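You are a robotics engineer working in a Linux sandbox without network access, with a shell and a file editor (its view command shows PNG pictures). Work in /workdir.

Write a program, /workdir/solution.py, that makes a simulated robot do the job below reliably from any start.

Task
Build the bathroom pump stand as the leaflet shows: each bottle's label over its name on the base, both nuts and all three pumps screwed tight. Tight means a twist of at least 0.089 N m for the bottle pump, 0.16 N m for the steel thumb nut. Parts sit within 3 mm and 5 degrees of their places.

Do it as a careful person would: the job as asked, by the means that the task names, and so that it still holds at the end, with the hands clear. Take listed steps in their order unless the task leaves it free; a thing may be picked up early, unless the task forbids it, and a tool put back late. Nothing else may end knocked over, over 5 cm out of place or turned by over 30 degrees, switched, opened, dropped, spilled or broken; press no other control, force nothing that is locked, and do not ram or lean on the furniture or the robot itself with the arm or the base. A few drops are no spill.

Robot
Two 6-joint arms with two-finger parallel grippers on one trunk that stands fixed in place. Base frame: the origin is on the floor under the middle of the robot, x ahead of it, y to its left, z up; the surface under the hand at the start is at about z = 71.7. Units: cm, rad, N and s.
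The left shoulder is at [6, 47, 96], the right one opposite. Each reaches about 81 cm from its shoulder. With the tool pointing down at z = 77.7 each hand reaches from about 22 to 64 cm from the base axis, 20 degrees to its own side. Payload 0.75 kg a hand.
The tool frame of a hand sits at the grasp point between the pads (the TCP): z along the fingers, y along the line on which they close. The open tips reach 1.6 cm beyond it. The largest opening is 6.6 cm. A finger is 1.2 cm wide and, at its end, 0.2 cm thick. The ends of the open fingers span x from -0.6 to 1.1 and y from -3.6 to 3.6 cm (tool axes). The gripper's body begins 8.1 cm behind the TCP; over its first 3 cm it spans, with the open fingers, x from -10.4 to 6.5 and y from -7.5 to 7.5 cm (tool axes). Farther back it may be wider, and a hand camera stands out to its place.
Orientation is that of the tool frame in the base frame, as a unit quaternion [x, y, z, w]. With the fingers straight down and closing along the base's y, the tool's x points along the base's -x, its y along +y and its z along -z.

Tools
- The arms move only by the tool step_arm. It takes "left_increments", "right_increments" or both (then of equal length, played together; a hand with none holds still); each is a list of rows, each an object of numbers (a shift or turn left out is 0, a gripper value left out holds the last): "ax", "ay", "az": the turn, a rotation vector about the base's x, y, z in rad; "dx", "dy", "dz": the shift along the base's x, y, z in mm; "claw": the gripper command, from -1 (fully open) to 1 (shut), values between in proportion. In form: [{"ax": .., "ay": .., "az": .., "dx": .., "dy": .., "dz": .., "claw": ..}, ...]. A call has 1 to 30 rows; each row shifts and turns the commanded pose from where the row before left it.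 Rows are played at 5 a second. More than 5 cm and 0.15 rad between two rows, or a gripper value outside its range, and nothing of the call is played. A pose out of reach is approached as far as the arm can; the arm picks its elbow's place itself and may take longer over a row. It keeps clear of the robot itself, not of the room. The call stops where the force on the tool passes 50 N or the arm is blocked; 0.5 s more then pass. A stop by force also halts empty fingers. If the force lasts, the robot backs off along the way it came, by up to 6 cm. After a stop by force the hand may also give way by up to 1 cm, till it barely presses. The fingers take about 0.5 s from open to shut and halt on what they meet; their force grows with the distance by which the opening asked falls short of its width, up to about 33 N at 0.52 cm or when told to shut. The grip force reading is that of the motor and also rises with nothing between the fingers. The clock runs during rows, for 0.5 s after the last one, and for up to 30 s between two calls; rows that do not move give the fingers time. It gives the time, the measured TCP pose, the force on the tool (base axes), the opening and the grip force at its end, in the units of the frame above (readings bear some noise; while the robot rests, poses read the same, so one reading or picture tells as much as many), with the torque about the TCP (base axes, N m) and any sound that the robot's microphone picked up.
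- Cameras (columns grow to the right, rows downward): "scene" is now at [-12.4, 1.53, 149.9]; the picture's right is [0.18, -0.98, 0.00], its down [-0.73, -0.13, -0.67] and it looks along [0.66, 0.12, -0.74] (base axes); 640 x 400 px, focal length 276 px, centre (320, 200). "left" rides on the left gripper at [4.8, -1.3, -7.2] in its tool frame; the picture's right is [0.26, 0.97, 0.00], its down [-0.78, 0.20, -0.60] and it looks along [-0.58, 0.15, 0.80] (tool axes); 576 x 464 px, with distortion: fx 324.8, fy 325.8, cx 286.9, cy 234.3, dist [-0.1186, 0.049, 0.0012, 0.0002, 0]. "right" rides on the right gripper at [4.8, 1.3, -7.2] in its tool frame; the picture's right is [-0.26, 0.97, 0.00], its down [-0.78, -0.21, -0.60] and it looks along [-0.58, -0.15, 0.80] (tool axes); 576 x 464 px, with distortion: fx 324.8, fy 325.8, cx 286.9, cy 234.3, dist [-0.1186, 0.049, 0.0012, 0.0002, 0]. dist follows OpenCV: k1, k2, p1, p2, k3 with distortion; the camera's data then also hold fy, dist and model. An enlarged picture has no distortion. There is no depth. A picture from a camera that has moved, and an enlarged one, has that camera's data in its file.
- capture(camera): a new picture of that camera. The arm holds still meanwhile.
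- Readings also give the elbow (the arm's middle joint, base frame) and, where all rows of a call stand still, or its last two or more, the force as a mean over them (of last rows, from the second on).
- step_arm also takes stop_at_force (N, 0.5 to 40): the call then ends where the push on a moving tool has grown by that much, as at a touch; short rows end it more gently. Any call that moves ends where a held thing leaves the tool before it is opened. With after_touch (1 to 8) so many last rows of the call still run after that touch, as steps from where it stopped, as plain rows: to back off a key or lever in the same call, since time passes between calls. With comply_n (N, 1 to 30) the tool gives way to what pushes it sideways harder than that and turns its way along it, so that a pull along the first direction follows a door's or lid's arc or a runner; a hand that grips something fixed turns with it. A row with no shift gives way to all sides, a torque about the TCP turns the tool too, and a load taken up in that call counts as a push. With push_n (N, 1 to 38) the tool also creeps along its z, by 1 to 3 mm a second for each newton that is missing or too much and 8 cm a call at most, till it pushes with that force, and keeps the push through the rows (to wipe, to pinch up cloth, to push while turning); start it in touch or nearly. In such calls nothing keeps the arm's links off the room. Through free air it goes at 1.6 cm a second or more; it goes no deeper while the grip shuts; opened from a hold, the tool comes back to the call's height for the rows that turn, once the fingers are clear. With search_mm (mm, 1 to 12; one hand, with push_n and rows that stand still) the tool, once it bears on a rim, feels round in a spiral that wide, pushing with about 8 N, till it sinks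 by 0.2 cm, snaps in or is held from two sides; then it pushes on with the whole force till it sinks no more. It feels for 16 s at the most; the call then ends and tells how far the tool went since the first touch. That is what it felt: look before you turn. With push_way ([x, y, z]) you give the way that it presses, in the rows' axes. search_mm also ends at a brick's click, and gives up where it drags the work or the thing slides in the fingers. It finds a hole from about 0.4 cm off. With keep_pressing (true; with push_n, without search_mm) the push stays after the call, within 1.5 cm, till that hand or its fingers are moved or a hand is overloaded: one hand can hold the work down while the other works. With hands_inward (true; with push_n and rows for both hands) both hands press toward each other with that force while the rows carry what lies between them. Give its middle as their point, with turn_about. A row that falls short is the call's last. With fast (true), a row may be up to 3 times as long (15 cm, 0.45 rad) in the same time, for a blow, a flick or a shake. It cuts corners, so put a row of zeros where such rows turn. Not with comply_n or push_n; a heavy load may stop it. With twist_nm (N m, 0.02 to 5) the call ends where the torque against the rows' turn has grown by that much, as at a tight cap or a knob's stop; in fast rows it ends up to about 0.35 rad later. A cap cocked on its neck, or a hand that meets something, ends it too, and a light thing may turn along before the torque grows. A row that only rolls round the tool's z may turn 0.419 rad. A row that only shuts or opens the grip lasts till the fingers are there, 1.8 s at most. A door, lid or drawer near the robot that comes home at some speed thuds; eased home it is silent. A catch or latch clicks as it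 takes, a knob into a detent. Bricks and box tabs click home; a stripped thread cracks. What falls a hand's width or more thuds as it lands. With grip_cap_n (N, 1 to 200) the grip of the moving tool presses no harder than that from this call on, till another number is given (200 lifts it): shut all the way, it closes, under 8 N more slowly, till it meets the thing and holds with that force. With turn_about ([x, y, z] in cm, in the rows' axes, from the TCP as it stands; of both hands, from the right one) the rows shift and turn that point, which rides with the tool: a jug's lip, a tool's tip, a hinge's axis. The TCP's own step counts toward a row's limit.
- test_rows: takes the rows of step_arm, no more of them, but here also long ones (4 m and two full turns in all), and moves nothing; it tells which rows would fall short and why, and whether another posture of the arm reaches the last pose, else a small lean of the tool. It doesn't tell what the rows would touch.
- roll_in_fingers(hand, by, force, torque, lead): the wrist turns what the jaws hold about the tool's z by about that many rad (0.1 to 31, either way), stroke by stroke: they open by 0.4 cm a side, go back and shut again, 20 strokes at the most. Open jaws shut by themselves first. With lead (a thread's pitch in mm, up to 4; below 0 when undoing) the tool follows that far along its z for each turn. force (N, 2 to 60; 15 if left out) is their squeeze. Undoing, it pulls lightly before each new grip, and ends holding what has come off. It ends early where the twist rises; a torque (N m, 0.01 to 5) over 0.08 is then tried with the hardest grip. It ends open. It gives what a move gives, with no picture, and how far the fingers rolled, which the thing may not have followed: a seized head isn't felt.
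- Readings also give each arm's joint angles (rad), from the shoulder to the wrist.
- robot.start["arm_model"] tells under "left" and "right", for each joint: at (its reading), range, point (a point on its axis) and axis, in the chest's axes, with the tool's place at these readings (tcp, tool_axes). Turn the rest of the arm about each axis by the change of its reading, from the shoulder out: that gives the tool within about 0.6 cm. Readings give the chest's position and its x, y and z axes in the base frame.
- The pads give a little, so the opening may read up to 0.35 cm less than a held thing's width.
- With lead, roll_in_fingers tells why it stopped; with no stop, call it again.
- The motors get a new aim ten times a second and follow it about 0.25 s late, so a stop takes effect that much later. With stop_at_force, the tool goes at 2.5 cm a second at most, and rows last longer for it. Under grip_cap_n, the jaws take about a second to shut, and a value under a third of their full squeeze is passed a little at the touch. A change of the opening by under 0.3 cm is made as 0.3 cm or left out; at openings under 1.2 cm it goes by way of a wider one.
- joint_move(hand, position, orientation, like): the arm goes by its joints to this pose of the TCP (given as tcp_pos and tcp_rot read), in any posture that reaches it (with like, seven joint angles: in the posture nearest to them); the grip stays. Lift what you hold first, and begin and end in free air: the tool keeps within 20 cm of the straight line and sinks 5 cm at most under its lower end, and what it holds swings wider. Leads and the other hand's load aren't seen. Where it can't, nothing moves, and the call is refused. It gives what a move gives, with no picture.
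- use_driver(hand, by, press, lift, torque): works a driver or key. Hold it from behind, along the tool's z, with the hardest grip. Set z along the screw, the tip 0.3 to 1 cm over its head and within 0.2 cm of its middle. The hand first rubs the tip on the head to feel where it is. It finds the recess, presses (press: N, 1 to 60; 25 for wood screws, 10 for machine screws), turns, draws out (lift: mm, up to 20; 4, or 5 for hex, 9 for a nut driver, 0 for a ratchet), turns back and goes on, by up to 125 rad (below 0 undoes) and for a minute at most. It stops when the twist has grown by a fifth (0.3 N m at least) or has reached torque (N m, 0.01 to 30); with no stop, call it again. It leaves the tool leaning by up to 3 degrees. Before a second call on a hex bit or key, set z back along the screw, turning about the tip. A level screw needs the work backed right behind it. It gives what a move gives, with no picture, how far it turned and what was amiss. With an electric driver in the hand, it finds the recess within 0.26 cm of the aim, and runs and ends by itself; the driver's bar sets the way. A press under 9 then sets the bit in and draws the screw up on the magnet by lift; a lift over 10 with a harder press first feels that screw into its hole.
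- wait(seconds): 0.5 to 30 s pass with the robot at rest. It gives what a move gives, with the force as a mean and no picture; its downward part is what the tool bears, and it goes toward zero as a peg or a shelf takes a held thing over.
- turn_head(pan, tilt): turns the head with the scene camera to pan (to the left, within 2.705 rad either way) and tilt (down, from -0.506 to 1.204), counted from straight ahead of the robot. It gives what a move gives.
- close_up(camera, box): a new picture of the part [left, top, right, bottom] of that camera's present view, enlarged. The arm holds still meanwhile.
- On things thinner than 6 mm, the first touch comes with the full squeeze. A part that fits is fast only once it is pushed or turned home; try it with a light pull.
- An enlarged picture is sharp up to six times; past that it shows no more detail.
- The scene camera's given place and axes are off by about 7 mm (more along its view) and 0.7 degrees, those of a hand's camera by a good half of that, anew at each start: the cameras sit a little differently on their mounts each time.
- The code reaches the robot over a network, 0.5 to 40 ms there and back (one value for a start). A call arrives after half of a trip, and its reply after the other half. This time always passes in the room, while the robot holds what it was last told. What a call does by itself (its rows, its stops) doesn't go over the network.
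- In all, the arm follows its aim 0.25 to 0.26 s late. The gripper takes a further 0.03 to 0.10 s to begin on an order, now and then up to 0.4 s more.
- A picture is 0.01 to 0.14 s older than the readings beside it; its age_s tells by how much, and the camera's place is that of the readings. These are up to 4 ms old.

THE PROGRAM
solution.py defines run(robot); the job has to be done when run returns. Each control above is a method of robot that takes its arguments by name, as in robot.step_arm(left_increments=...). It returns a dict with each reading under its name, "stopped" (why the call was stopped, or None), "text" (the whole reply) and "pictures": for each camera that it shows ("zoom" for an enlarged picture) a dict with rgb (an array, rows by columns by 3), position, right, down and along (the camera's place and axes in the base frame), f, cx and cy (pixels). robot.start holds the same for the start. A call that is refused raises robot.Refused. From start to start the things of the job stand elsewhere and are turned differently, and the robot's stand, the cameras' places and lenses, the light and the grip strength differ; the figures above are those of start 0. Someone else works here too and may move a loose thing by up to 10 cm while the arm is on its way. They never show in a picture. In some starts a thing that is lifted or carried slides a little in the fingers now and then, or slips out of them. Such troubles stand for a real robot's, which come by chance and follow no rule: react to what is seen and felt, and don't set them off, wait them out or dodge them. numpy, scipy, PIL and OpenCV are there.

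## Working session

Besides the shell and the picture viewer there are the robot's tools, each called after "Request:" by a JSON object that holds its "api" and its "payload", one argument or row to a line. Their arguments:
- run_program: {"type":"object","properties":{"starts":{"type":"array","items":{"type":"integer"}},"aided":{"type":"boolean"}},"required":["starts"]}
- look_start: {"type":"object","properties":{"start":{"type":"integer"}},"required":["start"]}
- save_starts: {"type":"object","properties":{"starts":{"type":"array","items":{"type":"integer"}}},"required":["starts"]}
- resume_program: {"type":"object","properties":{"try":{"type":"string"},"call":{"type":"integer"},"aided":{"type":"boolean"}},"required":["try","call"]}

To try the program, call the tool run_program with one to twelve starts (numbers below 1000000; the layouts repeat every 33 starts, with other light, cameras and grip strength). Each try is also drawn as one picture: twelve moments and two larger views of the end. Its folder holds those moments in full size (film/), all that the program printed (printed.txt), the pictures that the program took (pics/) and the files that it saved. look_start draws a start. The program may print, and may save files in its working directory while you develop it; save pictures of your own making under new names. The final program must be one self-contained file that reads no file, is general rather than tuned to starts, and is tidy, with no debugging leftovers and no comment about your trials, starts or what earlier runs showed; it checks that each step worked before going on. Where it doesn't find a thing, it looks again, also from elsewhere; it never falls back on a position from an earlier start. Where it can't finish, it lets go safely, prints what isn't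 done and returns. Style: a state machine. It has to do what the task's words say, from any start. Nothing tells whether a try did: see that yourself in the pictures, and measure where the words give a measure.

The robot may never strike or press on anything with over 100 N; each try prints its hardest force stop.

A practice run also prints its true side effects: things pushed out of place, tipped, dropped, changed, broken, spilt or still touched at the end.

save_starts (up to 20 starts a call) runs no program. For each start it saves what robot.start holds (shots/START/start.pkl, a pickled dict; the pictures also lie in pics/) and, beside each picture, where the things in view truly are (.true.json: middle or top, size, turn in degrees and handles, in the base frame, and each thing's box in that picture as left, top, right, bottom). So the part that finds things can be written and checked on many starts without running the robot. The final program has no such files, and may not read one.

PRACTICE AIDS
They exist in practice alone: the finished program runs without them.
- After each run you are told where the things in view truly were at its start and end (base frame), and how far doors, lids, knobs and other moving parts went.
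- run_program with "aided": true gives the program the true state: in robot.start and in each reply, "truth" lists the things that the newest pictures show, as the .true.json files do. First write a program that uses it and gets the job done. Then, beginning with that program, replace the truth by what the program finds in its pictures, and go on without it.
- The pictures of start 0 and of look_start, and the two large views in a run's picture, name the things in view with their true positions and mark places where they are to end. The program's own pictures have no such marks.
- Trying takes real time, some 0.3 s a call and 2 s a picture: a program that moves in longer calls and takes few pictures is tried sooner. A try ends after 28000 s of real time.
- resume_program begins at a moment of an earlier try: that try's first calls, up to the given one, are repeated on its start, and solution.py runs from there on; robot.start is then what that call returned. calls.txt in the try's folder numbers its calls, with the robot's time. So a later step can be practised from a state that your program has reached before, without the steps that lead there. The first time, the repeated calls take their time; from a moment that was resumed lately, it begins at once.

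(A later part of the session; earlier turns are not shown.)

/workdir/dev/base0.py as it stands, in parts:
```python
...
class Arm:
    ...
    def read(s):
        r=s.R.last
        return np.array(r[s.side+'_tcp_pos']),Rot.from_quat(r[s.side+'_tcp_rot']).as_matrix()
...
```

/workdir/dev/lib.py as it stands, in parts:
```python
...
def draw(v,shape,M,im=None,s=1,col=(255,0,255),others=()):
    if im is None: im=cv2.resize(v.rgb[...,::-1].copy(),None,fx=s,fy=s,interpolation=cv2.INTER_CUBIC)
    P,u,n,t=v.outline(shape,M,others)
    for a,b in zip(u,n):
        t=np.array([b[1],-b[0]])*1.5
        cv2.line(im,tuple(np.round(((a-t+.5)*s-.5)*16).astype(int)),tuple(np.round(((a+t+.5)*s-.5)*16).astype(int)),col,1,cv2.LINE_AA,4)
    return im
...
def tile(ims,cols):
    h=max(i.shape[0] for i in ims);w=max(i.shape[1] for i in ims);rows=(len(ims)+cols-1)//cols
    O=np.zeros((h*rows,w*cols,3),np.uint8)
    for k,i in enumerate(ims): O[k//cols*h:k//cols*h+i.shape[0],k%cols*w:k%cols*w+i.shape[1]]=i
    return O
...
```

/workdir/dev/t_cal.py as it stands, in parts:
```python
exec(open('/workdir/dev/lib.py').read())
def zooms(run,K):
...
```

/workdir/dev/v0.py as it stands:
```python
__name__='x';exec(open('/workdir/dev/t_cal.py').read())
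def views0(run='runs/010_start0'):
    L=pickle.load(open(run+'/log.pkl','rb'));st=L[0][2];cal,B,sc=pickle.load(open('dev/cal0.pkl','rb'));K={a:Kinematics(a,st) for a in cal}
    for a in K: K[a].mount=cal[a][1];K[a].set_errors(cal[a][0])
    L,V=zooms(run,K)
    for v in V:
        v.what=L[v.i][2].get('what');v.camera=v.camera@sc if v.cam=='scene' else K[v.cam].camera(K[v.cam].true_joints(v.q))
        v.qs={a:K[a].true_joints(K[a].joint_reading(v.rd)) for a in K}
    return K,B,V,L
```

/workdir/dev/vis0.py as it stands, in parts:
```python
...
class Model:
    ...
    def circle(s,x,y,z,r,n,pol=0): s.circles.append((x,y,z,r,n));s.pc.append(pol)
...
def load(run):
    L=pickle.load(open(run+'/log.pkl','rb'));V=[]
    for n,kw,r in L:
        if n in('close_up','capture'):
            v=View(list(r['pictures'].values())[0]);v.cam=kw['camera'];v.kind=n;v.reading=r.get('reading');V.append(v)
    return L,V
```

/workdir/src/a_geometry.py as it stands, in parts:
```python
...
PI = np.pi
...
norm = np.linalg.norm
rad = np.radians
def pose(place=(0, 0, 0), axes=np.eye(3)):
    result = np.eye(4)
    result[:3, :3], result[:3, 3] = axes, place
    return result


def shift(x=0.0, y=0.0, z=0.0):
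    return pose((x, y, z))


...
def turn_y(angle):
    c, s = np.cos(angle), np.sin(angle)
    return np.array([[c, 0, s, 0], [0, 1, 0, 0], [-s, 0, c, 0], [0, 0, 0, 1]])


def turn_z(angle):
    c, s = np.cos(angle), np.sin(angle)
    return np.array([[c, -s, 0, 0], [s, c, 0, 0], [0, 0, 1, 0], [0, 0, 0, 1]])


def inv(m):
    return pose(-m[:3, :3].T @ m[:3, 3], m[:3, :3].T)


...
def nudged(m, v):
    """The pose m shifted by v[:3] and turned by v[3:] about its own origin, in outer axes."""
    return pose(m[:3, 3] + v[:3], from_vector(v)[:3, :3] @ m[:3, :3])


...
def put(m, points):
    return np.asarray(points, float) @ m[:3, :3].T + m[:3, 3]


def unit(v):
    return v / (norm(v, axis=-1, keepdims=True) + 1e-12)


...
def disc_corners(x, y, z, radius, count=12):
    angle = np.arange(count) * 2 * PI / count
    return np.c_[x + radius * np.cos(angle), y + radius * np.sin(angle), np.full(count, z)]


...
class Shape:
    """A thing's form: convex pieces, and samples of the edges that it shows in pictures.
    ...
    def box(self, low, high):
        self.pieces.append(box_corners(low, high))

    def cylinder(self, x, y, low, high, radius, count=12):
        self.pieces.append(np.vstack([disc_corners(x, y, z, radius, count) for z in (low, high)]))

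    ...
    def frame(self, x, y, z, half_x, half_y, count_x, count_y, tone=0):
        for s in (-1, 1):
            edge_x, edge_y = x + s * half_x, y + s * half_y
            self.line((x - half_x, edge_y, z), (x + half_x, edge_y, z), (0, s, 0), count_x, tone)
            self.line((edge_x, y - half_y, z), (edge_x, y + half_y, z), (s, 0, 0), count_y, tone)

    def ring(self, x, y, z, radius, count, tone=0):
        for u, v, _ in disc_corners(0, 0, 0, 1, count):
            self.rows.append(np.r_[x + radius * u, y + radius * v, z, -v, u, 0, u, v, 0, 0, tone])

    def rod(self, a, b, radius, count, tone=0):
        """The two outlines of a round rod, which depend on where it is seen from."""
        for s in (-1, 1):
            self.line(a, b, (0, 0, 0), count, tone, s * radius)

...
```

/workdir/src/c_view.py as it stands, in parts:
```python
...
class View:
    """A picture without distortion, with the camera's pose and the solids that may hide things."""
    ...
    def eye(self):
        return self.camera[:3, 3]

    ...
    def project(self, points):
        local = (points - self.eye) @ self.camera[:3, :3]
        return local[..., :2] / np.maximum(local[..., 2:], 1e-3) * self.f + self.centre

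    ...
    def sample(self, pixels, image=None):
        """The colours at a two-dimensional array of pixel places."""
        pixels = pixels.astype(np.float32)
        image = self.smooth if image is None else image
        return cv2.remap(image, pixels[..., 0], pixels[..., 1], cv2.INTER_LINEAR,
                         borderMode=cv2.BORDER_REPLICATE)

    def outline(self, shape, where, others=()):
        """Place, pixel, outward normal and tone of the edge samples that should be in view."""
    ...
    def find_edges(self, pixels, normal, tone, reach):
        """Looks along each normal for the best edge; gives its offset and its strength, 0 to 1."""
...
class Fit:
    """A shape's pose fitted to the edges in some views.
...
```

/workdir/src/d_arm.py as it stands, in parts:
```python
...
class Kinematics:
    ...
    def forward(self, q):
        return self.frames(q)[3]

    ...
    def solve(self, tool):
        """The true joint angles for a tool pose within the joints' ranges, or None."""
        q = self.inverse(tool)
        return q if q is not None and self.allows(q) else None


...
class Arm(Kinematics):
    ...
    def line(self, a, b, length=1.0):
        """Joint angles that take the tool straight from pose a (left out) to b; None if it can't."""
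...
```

Request:
{"api": "run_program", "payload": {
  "starts": [0,9],
  "aided": true
}}

```text
start 0: the program ran to its end; ended at 215 s after 93 calls; force stops 0; side effects: none; picture: runs/011_start0/film.png
truly, at the start (base frame, cm): pump stand base middle [29.8, 7.2, 78.6], turned -84.0 degrees; square shampoo bottle middle [28.3, 34.5, 78.4], turned -80.0 degrees; square conditioner bottle middle [38.4, 39.9, 78.4], turned 166.0 degrees; square body wash bottle middle [48.0, 53.6, 78.4], turned 44.0 degrees; collar plate middle [45.9, 11.8, 73.5], turned -69.0 degrees; bottle pump middle [57.9, -25.5, 74.0], turned -126.0 degrees; bottle pump middle [56.2, -11.7, 73.1], turned -173.0 degrees; bottle pump middle [35.0, -13.7, 73.1], turned 141.0 degrees; steel thumb nut middle [47.4, -40.6, 72.4], turned 93.0 degrees; steel thumb nut middle [30.1, -32.4, 72.4], turned -94.0 degrees; wooden pump holder middle [50.1, -17.8, 77.1], turned -82.0 degrees; wooden plate rest middle [45.9, 11.8, 72.5], turned -69.0 degrees; pump stand leaflet middle [68.9, 18.4, 84.9], turned -85.0 degrees
truly, at the end (base frame, cm): pump stand base middle [29.8, 7.2, 78.6], turned -84.0 degrees; square shampoo bottle middle [28.3, 34.5, 78.4], turned -80.0 degrees; square conditioner bottle middle [38.4, 39.9, 78.4], turned 166.0 degrees; square body wash bottle middle [48.0, 53.6, 78.4], turned 44.0 degrees; collar plate middle [45.9, 11.8, 73.5], turned -69.0 degrees; bottle pump middle [57.9, -25.5, 74.0], turned -126.0 degrees; bottle pump middle [56.2, -11.7, 73.1], turned -173.0 degrees; bottle pump middle [35.0, -13.7, 73.1], turned 141.0 degrees; steel thumb nut middle [47.4, -40.6, 72.4], turned 93.0 degrees; steel thumb nut middle [30.1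, -32.4, 72.4], turned -94.0 degrees; wooden plate rest middle [45.9, 11.8, 72.5], turned -69.0 degrees; pump stand leaflet middle [68.9, 18.4, 84.9], turned -85.0 degrees; wooden pump holder middle [50.1, -17.8, 77.1], turned -82.0 degrees

start 9: the program ran to its end; ended at 210 s after 93 calls; force stops 0; side effects: none; picture: runs/011_start9/film.png
truly, at the start (base frame, cm): pump stand base middle [38.3, 6.6, 78.2], turned -79.0 degrees; square shampoo bottle middle [57.2, 27.2, 78.0], turned -91.0 degrees; square conditioner bottle middle [36.4, 29.1, 78.0], turned 21.0 degrees; square body wash bottle middle [50.9, 55.5, 78.0], turned 169.0 degrees; collar plate middle [57.9, 4.6, 73.2], turned -92.0 degrees; bottle pump middle [58.2, -32.1, 72.8], turned 28.0 degrees; bottle pump middle [42.6, -19.5, 72.8], turned 39.0 degrees; bottle pump middle [47.4, -28.6, 72.8], turned -86.0 degrees; steel thumb nut middle [27.1, -33.7, 72.0], turned 63.0 degrees; steel thumb nut middle [30.4, -11.4, 72.0], turned 60.0 degrees; wooden pump holder middle [52.2, -28.0, 76.7], turned -95.0 degrees; wooden plate rest middle [57.9, 4.6, 72.1], turned -92.0 degrees
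truly, at the end (base frame, cm): pump stand base middle [38.3, 6.6, 78.2], turned -79.0 degrees; square shampoo bottle middle [57.2, 27.2, 78.0], turned -91.0 degrees; square conditioner bottle middle [36.4, 29.1, 78.0], turned 21.0 degrees; square body wash bottle middle [50.9, 55.5, 78.0], turned 169.0 degrees; collar plate middle [57.9, 4.6, 73.2], turned -92.0 degrees; bottle pump middle [58.2, -32.1, 72.8], turned 28.0 degrees; bottle pump middle [42.6, -19.5, 72.8], turned 39.0 degrees; bottle pump middle [47.4, -28.6, 72.8], turned -86.0 degrees; steel thumb nut middle [27.1, -33.7, 72.0], turned 63.0 degrees; steel thumb nut middle [30.4, -11.4, 72.0], turned 60.0 degrees; wooden plate rest middle [57.9, 4.6, 72.1], turned -92.0 degrees; wooden pump holder middle [52.2, -28.0, 76.7], turned -95.0 degrees
```

View /workdir/v/a.png

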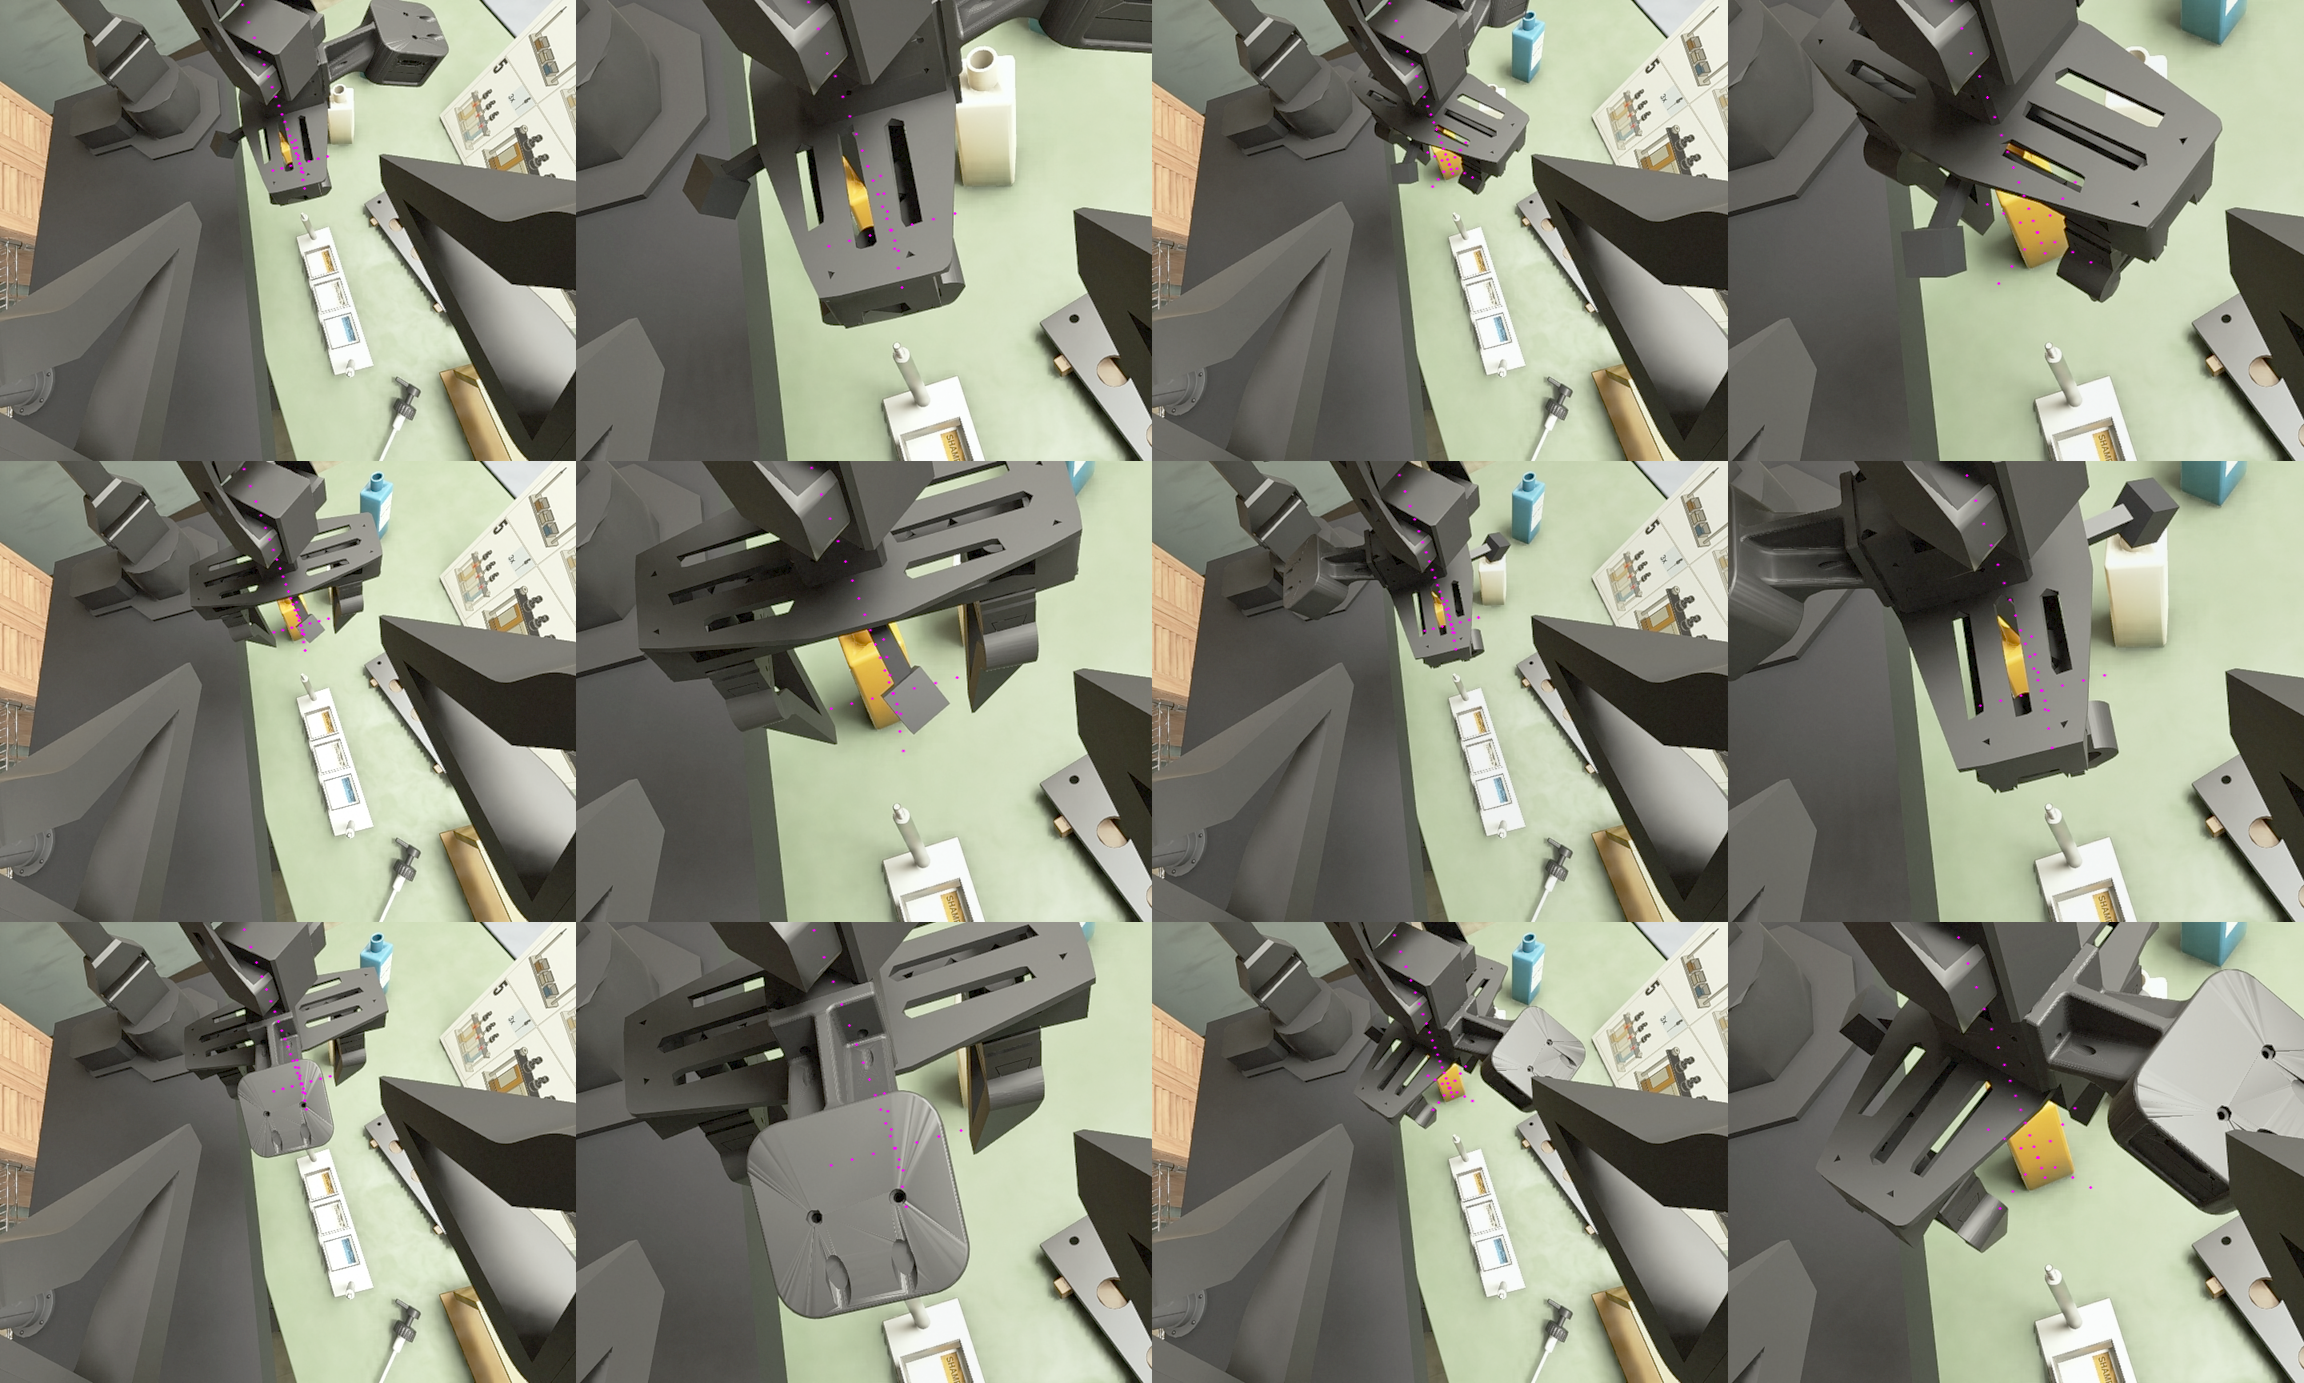

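```bash
cd /workdir && cat > /tmp/t.py <<'E'
exec(open('/workdir/dev/lib.py').read())
im=np.full((520,1200,3),255,np.uint8)
for r,s in enumerate((0,9)):
    o=pickle.load(open(f'runs/011_start{s}/out.pkl','rb'));S=(o['stair']-o['stair'][0])*1000
    for j in range(6):
        k=200/np.ptp(S[:,j])*.9
        for c,col in((j,(0,0,255)),(6+j,(0,0,0))):
            P=np.c_[j*200+10+np.arange(len(S))*3.1,r*260+210-S[:,c]*k].astype(np.int32);cv2.polylines(im,[P],False,col,1,cv2.LINE_AA)
        cv2.putText(im,'%.0f mrad'%np.ptp(S[:,j]),(j*200+10,r*260+250),0,.5,(0,0,0))
    for n in('d1','d2','d3','d4'):
        E=(o[n][:,6:]-o[n][:,:6])*1000;print(s,n,E.mean(0),E.std(0))
cv2.imwrite('v/a.png',im)
E
OMP_NUM_THREADS=1 python3 /tmp/t.py
```

```text
0 d1 [-0.031 16.452 14.814  4.147 -0.617 -1.193] [1.685 0.66  1.519 1.431 3.075 1.949]
0 d2 [ 0.24  18.711 15.567  3.656 -0.707 -0.521] [0.489 0.9   2.061 1.716 1.432 1.514]
0 d3 [ 0.423 18.116 14.179  3.59  -4.155 -1.643] [0.973 1.216 1.467 0.913 1.831 1.778]
0 d4 [-1.396 15.82  15.113  6.656 -1.21  -3.178] [1.35  1.611 0.993 1.143 3.117 1.49 ]
9 d1 [-1.505 18.701 14.291  2.646 -1.57  -2.635] [0.904 1.5   1.955 1.246 1.846 1.314]
9 d2 [-1.002 19.579 13.46   2.3   -0.72  -1.797] [1.003 1.76  1.495 0.87  1.719 1.39 ]
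9 d3 [-1.503 18.    13.625  2.902 -1.531 -2.351] [0.542 2.054 3.011 0.679 2.672 1.67 ]
9 d4 [-0.328 14.637 16.804  2.62  -2.125  0.532] [2.89  3.714 3.644 1.368 3.227 3.148]
```

View /workdir/v/a.png

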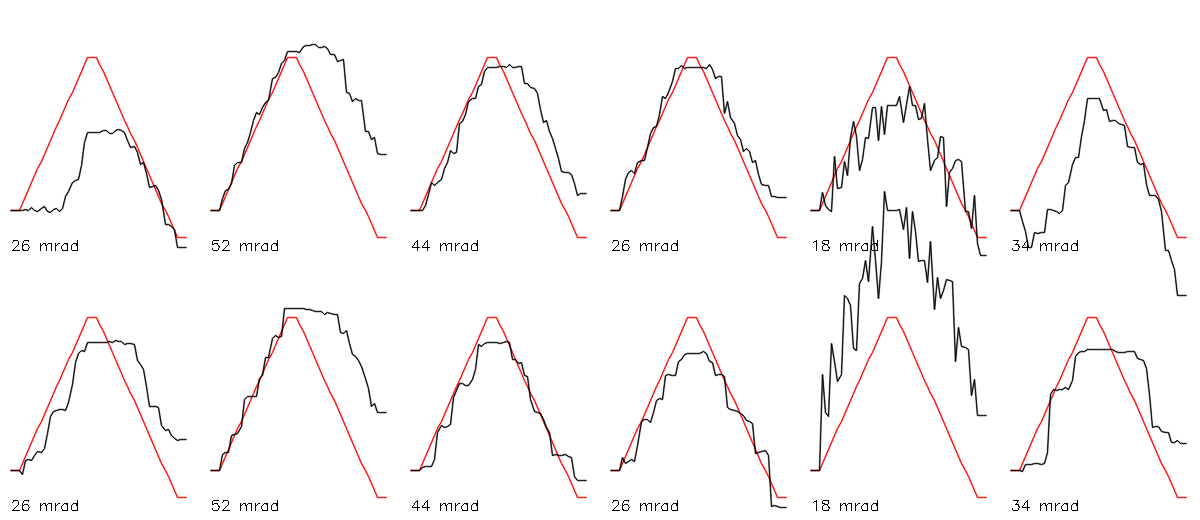

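```bash
cd /workdir && sed -i 's/^FRICTION = .*/FRICTION = np.array([0.004, 0.009, 0.005, 0.002, 0.0, 0.004])/' src/d_arm.py && cat > /tmp/t.py <<'E'
exec(open('/workdir/dev/v0.py').read())
K,B,V,L=views0();W=[v for v in V if v.what=='hand' and v.cam=='scene'];ims=[]
def rect(v,M,plane,off,ur,zr,s=28):
    a,z=np.meshgrid(np.arange(ur[0],ur[1],1/s),np.arange(zr[0],zr[1],1/s));o=np.full_like(a,off)
    P=np.stack([a,o,z] if plane=='xz' else [o,a,z],-1);im=gam(v.sample(v.project(put(M,P)),v.rgb)[...,::-1],.5).copy()
    for k in range(ur[0],ur[1]):
        for j in range(zr[0],zr[1]): cv2.circle(im,(int((k-ur[0])*s),int((j-zr[0])*s)),2 if k==0 or j==0 else 1,(0,0,255) if k==0 or j==0 else (255,0,255),-1)
    return im
for v in W:
    M=K['left'].forward(v.qs['left']);d=unit(put(inv(M),v.eye));print(v.i,d)
    if abs(d[1])>.55: ims.append(rect(v,M,'xz',3.3*np.sign(d[1]),(-5,6),(-10,3)))
    if abs(d[0])>.55: ims.append(rect(v,M,'yz',0,(-8,9),(-10,3)))
cv2.imwrite('v/a.png',tile(ims,4))
E
OMP_NUM_THREADS=1 python3 /tmp/t.py
```

```text
7 [ 0.632 -0.232 -0.74 ]
11 [ 0.618  0.273 -0.737]
15 [ 0.241  0.626 -0.741]
20 [-0.634  0.222 -0.741]
24 [-0.243 -0.631 -0.737]
28 [ 0.281 -0.612 -0.739]
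31 [-0.032 -0.576 -0.817]
33 [ 0.584 -0.05  -0.81 ]
35 [ 0.231  0.521 -0.822]
38 [-0.577  0.04  -0.816]
```

View /workdir/v/a.png

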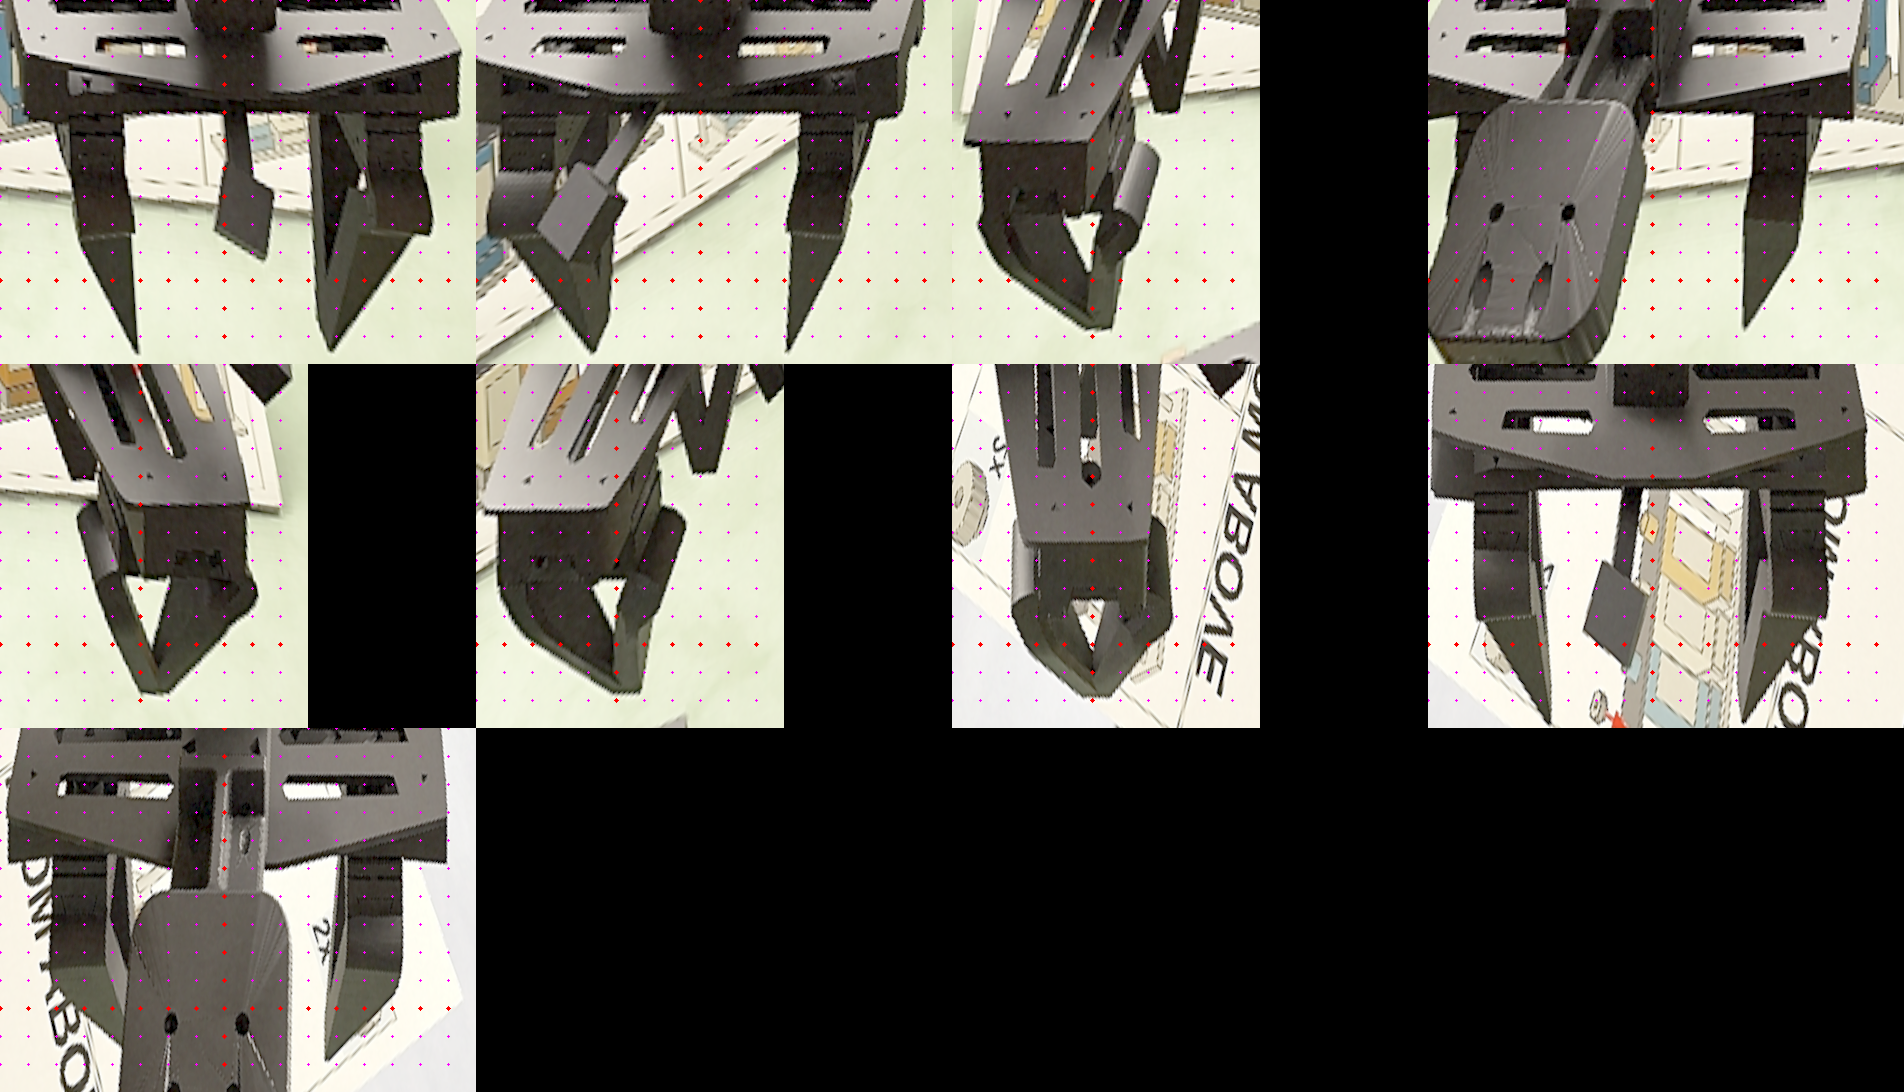

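```bash
cd /workdir && cat >> dev/v0.py <<'E'
def shapefit(make,g0,pairs,x0,spread,gs=.3,reaches=(14,10,6,4,3,2,2)):
    """make(g,k)->shape for view k; pairs(x)->list of (view,pose)"""
    names=list(g0);n=len(names);y=np.r_[list(g0.values()),x0];y0=y.copy();sig=np.r_[np.ones(n)*gs,spread]
    def samples(y):
        out=[];g=dict(zip(names,y[:n]));cache={}
        for k,(v,M,key) in enumerate(pairs(y[n:])):
            if key not in cache: cache[key]=make(g,key)
            out.append((v,M,cache[key]))
        return out
    def places(sh,eye):
        place,along,outward,radius,tone=np.split(sh.table,(3,6,9,10),axis=1)
        sight=eye-place;sight=sight-along*(sight*along).sum(1,keepdims=True);sine=np.clip(radius/(norm(sight,axis=1,keepdims=True)+1e-9),-1,1)
        return place+radius*(unit(sight)*sine+np.cross(along,unit(sight))*np.sqrt(1-sine**2))
    for L in reaches:
        obs=[]
        for v,M,sh in samples(y):
            P,u,nn,t=v.outline(sh,M)
            if not len(P): obs.append((np.zeros(0,int),u,nn,np.zeros(0)));continue
            A=put(M,places(sh,put(inv(M),v.eye)));idx=norm(A[None]-P[:,None],axis=2).argmin(1)
            off,st=v.find_edges(u,nn,t,L);obs.append((idx,u+off[:,None]*nn,nn,st))
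        def res(y): return np.concatenate([((v.project(put(M,places(sh,put(inv(M),v.eye))[i]))-q)*nn).sum(1) for (v,M,sh),(i,q,nn,w) in zip(samples(y),obs)])
        r=res(y);w0=np.concatenate([o[3] for o in obs]);J=np.array([(res(y+1e-4*e)-r)/1e-4 for e in np.eye(len(y))]).T;d=np.zeros(len(y))
        for it in range(6):
            e=r+J@d;w=w0/(1+(e/(.3*L))**2)**2;Hh=J.T@(J*w[:,None])+np.diag(sig**-2.);d=-np.linalg.solve(Hh,J.T@(w*r)+(y-y0)/sig**2)
        y=y+d
    print({k:round(float(a),2) for k,a in zip(names,y)},'inl',np.mean((abs(e)<1)&(w0>.3)).round(2),'x',y[n:][:12])
    return samples(y)
def undist(pc):
    Km=np.array([[pc['f'],0,pc['cx']-.5],[0,pc['fy'],pc['cy']-.5],[0,0,1]]);K2=Km.copy();K2[1,1]=pc['f']
    return dict(pc,rgb=cv2.undistort(pc['rgb'],Km,pc['dist'],None,K2))
def show(S,cols,s=1,out='v/a.png',g=.7,crop=None):
    ims=[]
    for v,M,sh in S:
        im=draw(v,sh,M,gam(cv2.resize(v.rgb[...,::-1].copy(),None,fx=s,fy=s,interpolation=cv2.INTER_CUBIC if s>1 else cv2.INTER_AREA),g),s)
        if crop:
            u=v.outline(sh,M)[1]*s
            if not len(u): continue
            lo=np.maximum(u.min(0)-crop,0).astype(int);hi=(u.max(0)+crop).astype(int);im=im[lo[1]:hi[1],lo[0]:hi[0]]
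        ims.append(im)
    cv2.imwrite(out,tile(ims,cols))
E
cat > /tmp/t.py <<'E'
exec(open('/workdir/dev/v0.py').read())
K,B,V,L=views0();L5=pickle.load(open('runs/005_start0/log.pkl','rb'));W=[]
for n,kw,r in L5:
    if n=='capture' and kw['camera']=='right':
        v=View(undist(r['pictures']['right']),K['right'].camera_mount);W.append((v,np.eye(4),r['reading']['right_gripper_width']))
W.append((View(undist(L[0][2]['pictures']['left']),K['left'].camera_mount),np.eye(4),6.59))
print([w[2] for w in W])
X=[(v,K['left'].forward(v.qs['left']),6.59) for v in V if v.what=='hand' and v.cam=='right' and v.f>500]
def make(g,w):
    sh=Shape()
    for s in(-1,1):
        y=w/2+g['g'];T=np.array([[g['x0'],s*y,g['zt']],[g['x1'],s*y,g['zt']],[g['x1'],s*(y+g['tt']),g['zt']],[g['x0'],s*(y+g['tt']),g['zt']]])
        R=np.array([[g['x0b'],s*(y+g['ib']),-3],[g['x1b'],s*(y+g['ib']),-3],[g['x1b'],s*(y+g['tb']),-3],[g['x0b'],s*(y+g['tb']),-3]]);sh.pieces.append(np.vstack([T,R]))
        for k in range(4):
            sh.line(T[k],R[k],unit(R[k]-R.mean(0))*[1,3,1],25,-1)
            if k%2==0: sh.line(T[k],T[k+1],(0,s*(k-1),1),8,-1)
    return sh
g0=dict(g=0,zt=1.6,x0=-.8,x1=.1,tt=.2,x0b=-2.4,x1b=2.4,tb=2,ib=0)
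S=shapefit(make,g0,lambda x:W+[(v,shift(*x)@M,w) for v,M,w in X[2:5:2]],np.zeros(3),[.05]*3,gs=.5)
show(S,4,.85)
E
OMP_NUM_THREADS=1 python3 /tmp/t.py
```

```text
[6.59, 4.99, 3.31, 1.72, 0.0, 6.59]
{'g': 0.02, 'zt': 1.52, 'x0': -0.13, 'x1': 0.79, 'tt': 0.38, 'x0b': -1.05, 'x1b': 1.82, 'tb': 1.98, 'ib': -0.08} inl 0.34 x [ 0.015 -0.117 -0.054]
```

View /workdir/v/a.png

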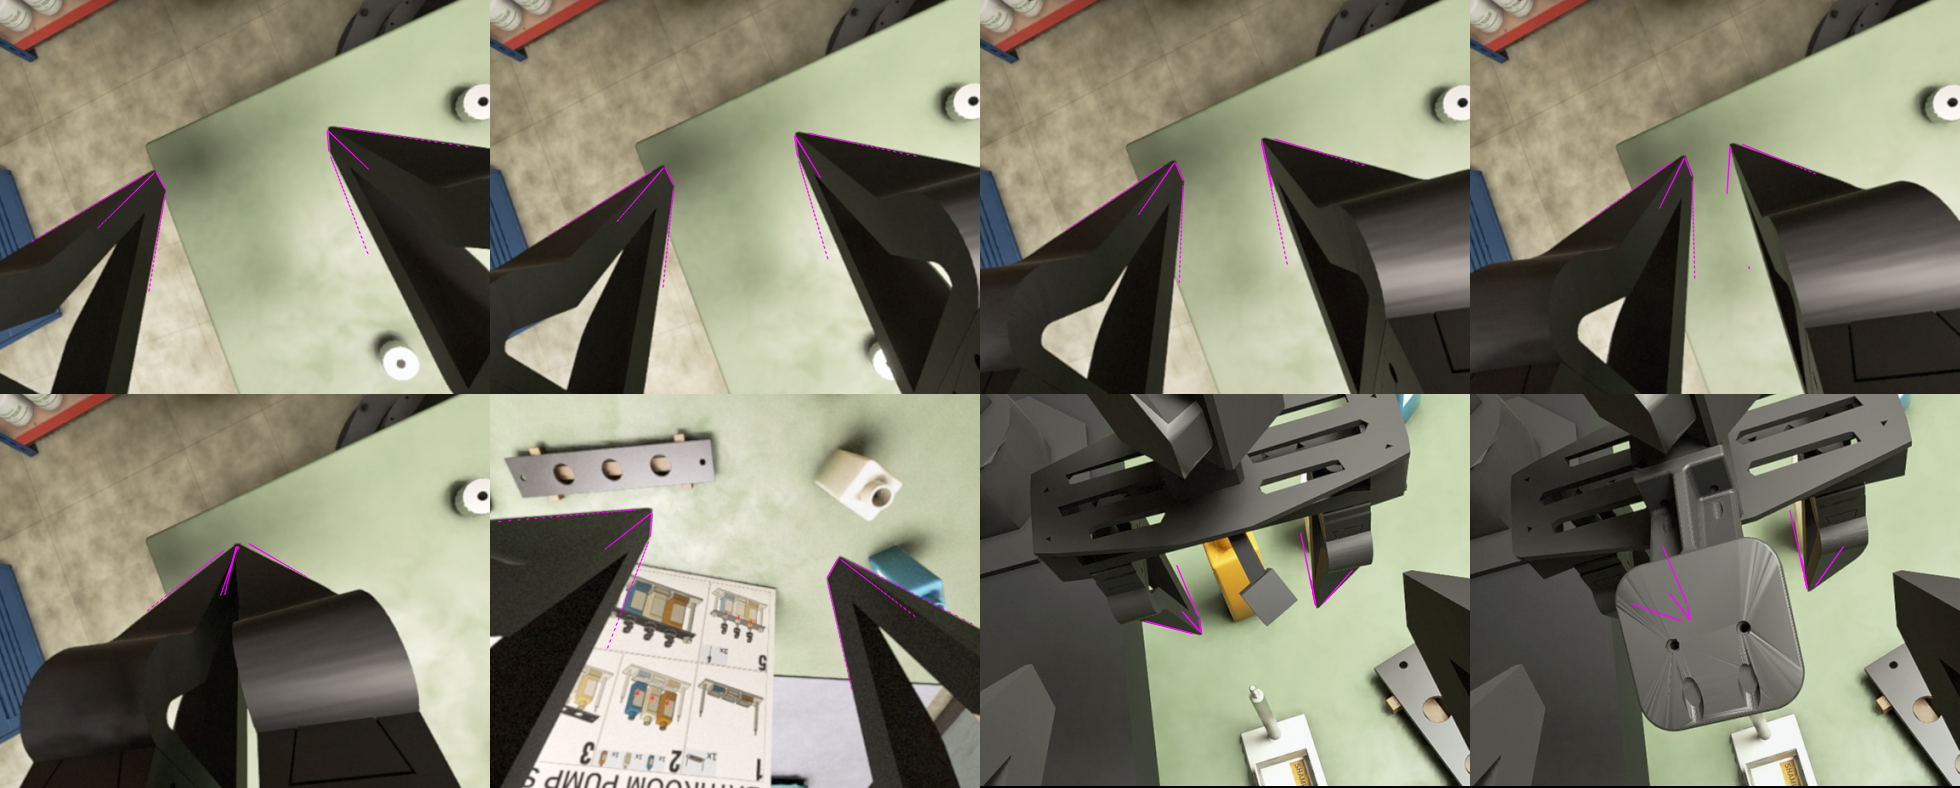

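```bash
cd /workdir && sed -i 's/^g0=dict(g=0.*/g0=dict(g=0,zt=1.55,x0=-.13,x1=.85,tt=.2,x0b=-1.5,x1b=2.,tb=2,ib=.3)/; s/show(S,4,.85)/show(S,4,.7)/' /tmp/t.py && OMP_NUM_THREADS=1 python3 /tmp/t.py && cat > dev/m_parts.py <<'E'
exec(open('/workdir/dev/v0.py').read())
K,B,V,L=views0();z=B[2,3];off=B[:3,3]-[29.8,7.2,71.7]
def P(x,y,h,yaw): return pose(np.array([x,y,71.7+h])+off)@turn_z(rad(yaw))
def per_view(M,W): return (lambda x:[(v,nudged(nudged(M,x[:6]),np.r_[x[6+3*k:9+3*k],0,0,0]),0) for k,v in enumerate(W)]),np.zeros(6+3*len(W))
def go(what,make,g0,M,sp,cols,s,crop,out,**kw):
    W=[v for v in V if v.what==what];f,x0=per_view(M,W);S=shapefit(make,g0,f,x0,np.r_[sp,[.04]*(3*len(W))],**kw);show(S,cols,s,out,crop=crop);return S
def bottle(g,k):
    sh=Shape();h=g['h'];r=g['r'];hb=g['hb'];hn=g['hn'];c=h-r
    sh.pieces.append(np.vstack([disc_corners(a*c,b*c,zz,r,8) for a in(-1,1) for b in(-1,1) for zz in(0,hb)]+[disc_corners(0,0,hn,1.1)]));sh.cylinder(0,0,hb,g['top'],g['rn'])
    for a in(-1,1):
        for b in(-1,1): sh.rod((a*c,b*c,.5),(a*c,b*c,hb-.2),r,14)
        sh.line((-c,a*c,hb-r*.7),(c,a*c,hb-r*.7),(0,0,0),8,0,r);sh.line((-c,a*c,hb-r*.7),(c,a*c,hb-r*.7),(0,0,0),8,0,-r)
        sh.rod((a*c,-c,hb-r*.7),(a*c,c,hb-r*.7),r,8)
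    sh.frame(0,0,g['z0'],h-.03,h-.03,6,6)
    sh.rod((0,0,hn),(0,0,g['top']),g['rn'],5);sh.ring(0,0,g['top'],g['rn'],24,1);sh.ring(0,0,g['top'],g['ri'],24,-1);sh.ring(0,0,hn,g['rn']+.01,20)
    for a,b,o in(((-1,0),(1,0),(0,0,-1)),((-1,1),(1,1),(0,0,1)),((-1,0),(-1,1),(-1,0,0)),((1,0),(1,1),(1,0,0))):
        sh.line(*[(p[0]*g['lw'],-h-.01,g['l1'] if p[1] else g['l0']) for p in(a,b)],o,6)
    return sh
def plate(g,k):
    sh=Shape();sh.box((-g['hx'],-g['hy'],0),(g['hx'],g['hy'],.5));sh.frame(0,0,.5,g['hx'],g['hy'],30,8);sh.frame(0,0,g['z0'],g['hx'],g['hy'],30,8)
    for x in(-1,0,1): sh.ring(x*g['p'],0,.5,g['R'],24)
    for x in(-1,1): sh.ring(x*g['px'],0,.5,g['r'],12,-1)
    return sh
def pump(g,k):
    sh=Shape();tip=-9.9
    for z0,z1,r,n,t in((g['tip'],g['zc'],g['rt'],20,1),(g['zh'],0,g['rh'],6,1),(0,g['hc'],g['rc'],5,-1),(g['hc'],g['z1'],g['rs'],4,-1),(g['z1'],g['top'],g['rd'],4,-1)):
        sh.cylinder(0,0,z0,z1,r);sh.rod((0,0,z0),(0,0,z1),r,n,t)
    sh.ring(0,0,0,g['rc'],24,-1);sh.ring(0,0,g['hc'],g['rc'],24,-1);sh.ring(0,0,g['z1'],g['rd'],16,-1);sh.ring(0,0,g['top'],g['rd'],16,-1);sh.ring(0,0,g['tip'],g['rt'],8,1);sh.ring(0,0,g['zh'],g['rh'],10,1)
    sh.box((-g['sw'],-g['sl'],g['s0']),(g['sw'],0,g['s1']))
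    for a in(-1,1):
        for zz,o in((g['s0'],-1),(g['s1'],1)): sh.line((a*g['sw'],-g['sl'],zz),(a*g['sw'],-1.1,zz),(a,0,o),5,-1)
        sh.line((a*g['sw'],-g['sl'],g['s0']),(a*g['sw'],-g['sl'],g['s1']),(a,-1,0),2,-1)
    return sh
def nut(g,k):
    sh=Shape();sh.cylinder(0,0,g['z0'],g['top'],g['rb'],24);sh.ring(0,0,g['top'],g['r'],32,1);sh.ring(0,0,g['top'],g['ri'],16,-1);sh.ring(0,0,g['z0'],g['rb'],32);sh.rod((0,0,g['z0']),(0,0,1.3),g['rb'],4)
    return sh
if 'b' in sys.argv[1]: go('bottle',bottle,dict(h=2.3,r=.3,hb=10.7,hn=11.7,top=13.4,rn=1.15,ri=.88,z0=.1,lw=1.8,l0=3,l1=8.5),P(28.3,34.5,0,-80),[.3,.3,.01,1e-3,1e-3,.05],7,1,15,'v/b.png')
if 'l' in sys.argv[1]: go('plate',plate,dict(hx=12.8,hy=2.4,z0=0,p=6.25,R=1.3,px=11.6,r=.42),P(45.9,11.8,1.55,-69),[.3,.3,.3,1e-3,1e-3,.05],4,1,15,'v/c.png')
if 'n' in sys.argv[1]: go('nut',nut,dict(z0=.4,top=1.4,rb=1.2,r=1.15,ri=.33),P(30.1,-32.4,0,0),[.3,.3,.01,1e-3,1e-3,.001],6,.8,40,'v/e.png',reaches=(30,20,10,6,4,3))
if 'p' in sys.argv[1]:
    W=[v for v in V if v.what=='pump'];g0=dict(tip=-9.9,zc=-2.6,zh=-2.3,rt=.25,rh=.6,hc=1.7,rc=1.5,z1=3,rs=.45,top=4.3,rd=1,sw=.35,sl=2.9,s0=3.4,s1=4.1)
    best=None
    for yaw in range(0,360,5):
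        for roll in(PI/2,-PI/2):
            M=P(35,-13.7,1.45,yaw)@turn_y(PI/2)@turn_z(roll+PI/2)@shift(0,.7,2.8)
            if M[1,2]<.5 or M[0,2]<0.3: continue
            f=Fit(pump(g0,0),M,W,[.5,.5,.3,.1,.1,.1],(16,10,6,4,3))
            if best is None or f.quality>best.quality: best=f
    print(best.quality,best.pose,z)
    go('pump',pump,g0,best.pose,[.3,.3,.3,.05,.05,.05],4,1,15,'v/d.png',reaches=(8,6,4,3,2,2))
E
OMP_NUM_THREADS=1 python3 dev/m_parts.py blnp; python3 - <<'E'
import cv2,numpy as np
ims=[cv2.imread(f'/workdir/v/{c}.png') for c in 'abcde'];w=max(i.shape[1] for i in ims);print([i.shape for i in ims])
cv2.imwrite('/workdir/v/f.png',np.vstack([np.pad(i,((0,0),(0,w-i.shape[1]),(0,0))) for i in ims[1:]]))
E
```

```text
[6.59, 4.99, 3.31, 1.72, 0.0, 6.59]
{'g': 0.01, 'zt': 1.49, 'x0': -0.13, 'x1': 0.85, 'tt': 0.26, 'x0b': -1.79, 'x1b': 1.76, 'tb': 2.2, 'ib': 0.48} inl 0.55 x [ 0.046 -0.139 -0.092]
{'h': 2.31, 'r': 0.36, 'hb': 11.25, 'hn': 11.66, 'top': 13.32, 'rn': 1.16, 'ri': 0.88, 'z0': 0.06, 'lw': 1.93, 'l0': 3.2, 'l1': 8.37} inl 0.81 x [ 0.074  0.027  0.001 -0.     0.001  0.002 -0.002 -0.004 -0.001  0.019 -0.02   0.037]
{'hx': 12.87, 'hy': 2.43, 'z0': 0.51, 'p': 6.24, 'R': 1.28, 'px': 11.57, 'r': 0.38} inl 0.91 x [ 0.047 -0.111 -0.044  0.     0.001  0.002  0.028 -0.062 -0.001 -0.008  0.011 -0.015]
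{'z0': 1.26, 'top': 1.26, 'rb': 1.21, 'r': 1.21, 'ri': 0.34} inl 1.0 x [-0.007  0.01   0.001  0.     0.    -0.     0.035 -0.002  0.037 -0.028  0.028  0.02 ]
0.4931937172774869 [[  0.037   0.777   0.629  36.406]
 [ -0.049  -0.627   0.777 -12.281]
 [  0.998  -0.059   0.015  73.017]
 [  0.      0.      0.      1.   ]] 71.61313469819319
{'tip': -9.76, 'zc': -2.6, 'zh': -2.21, 'rt': 0.21, 'rh': 0.56, 'hc': 1.6, 'rc': 1.55, 'z1': 3.31, 'rs': 0.44, 'top': 4.41, 'rd': 1.05, 'sw': 0.0, 'sl': 2.93, 's0': 3.58, 's1': 4.42} inl 0.74 x [-0.042 -0.03  -0.009 -0.033 -0.011  0.005 -0.001  0.008 -0.007 -0.01   0.005 -0.003]
[(650, 1612, 3), (295, 1841, 3), (866, 1668, 3), (914, 1816, 3), (259, 1506, 3)]
```

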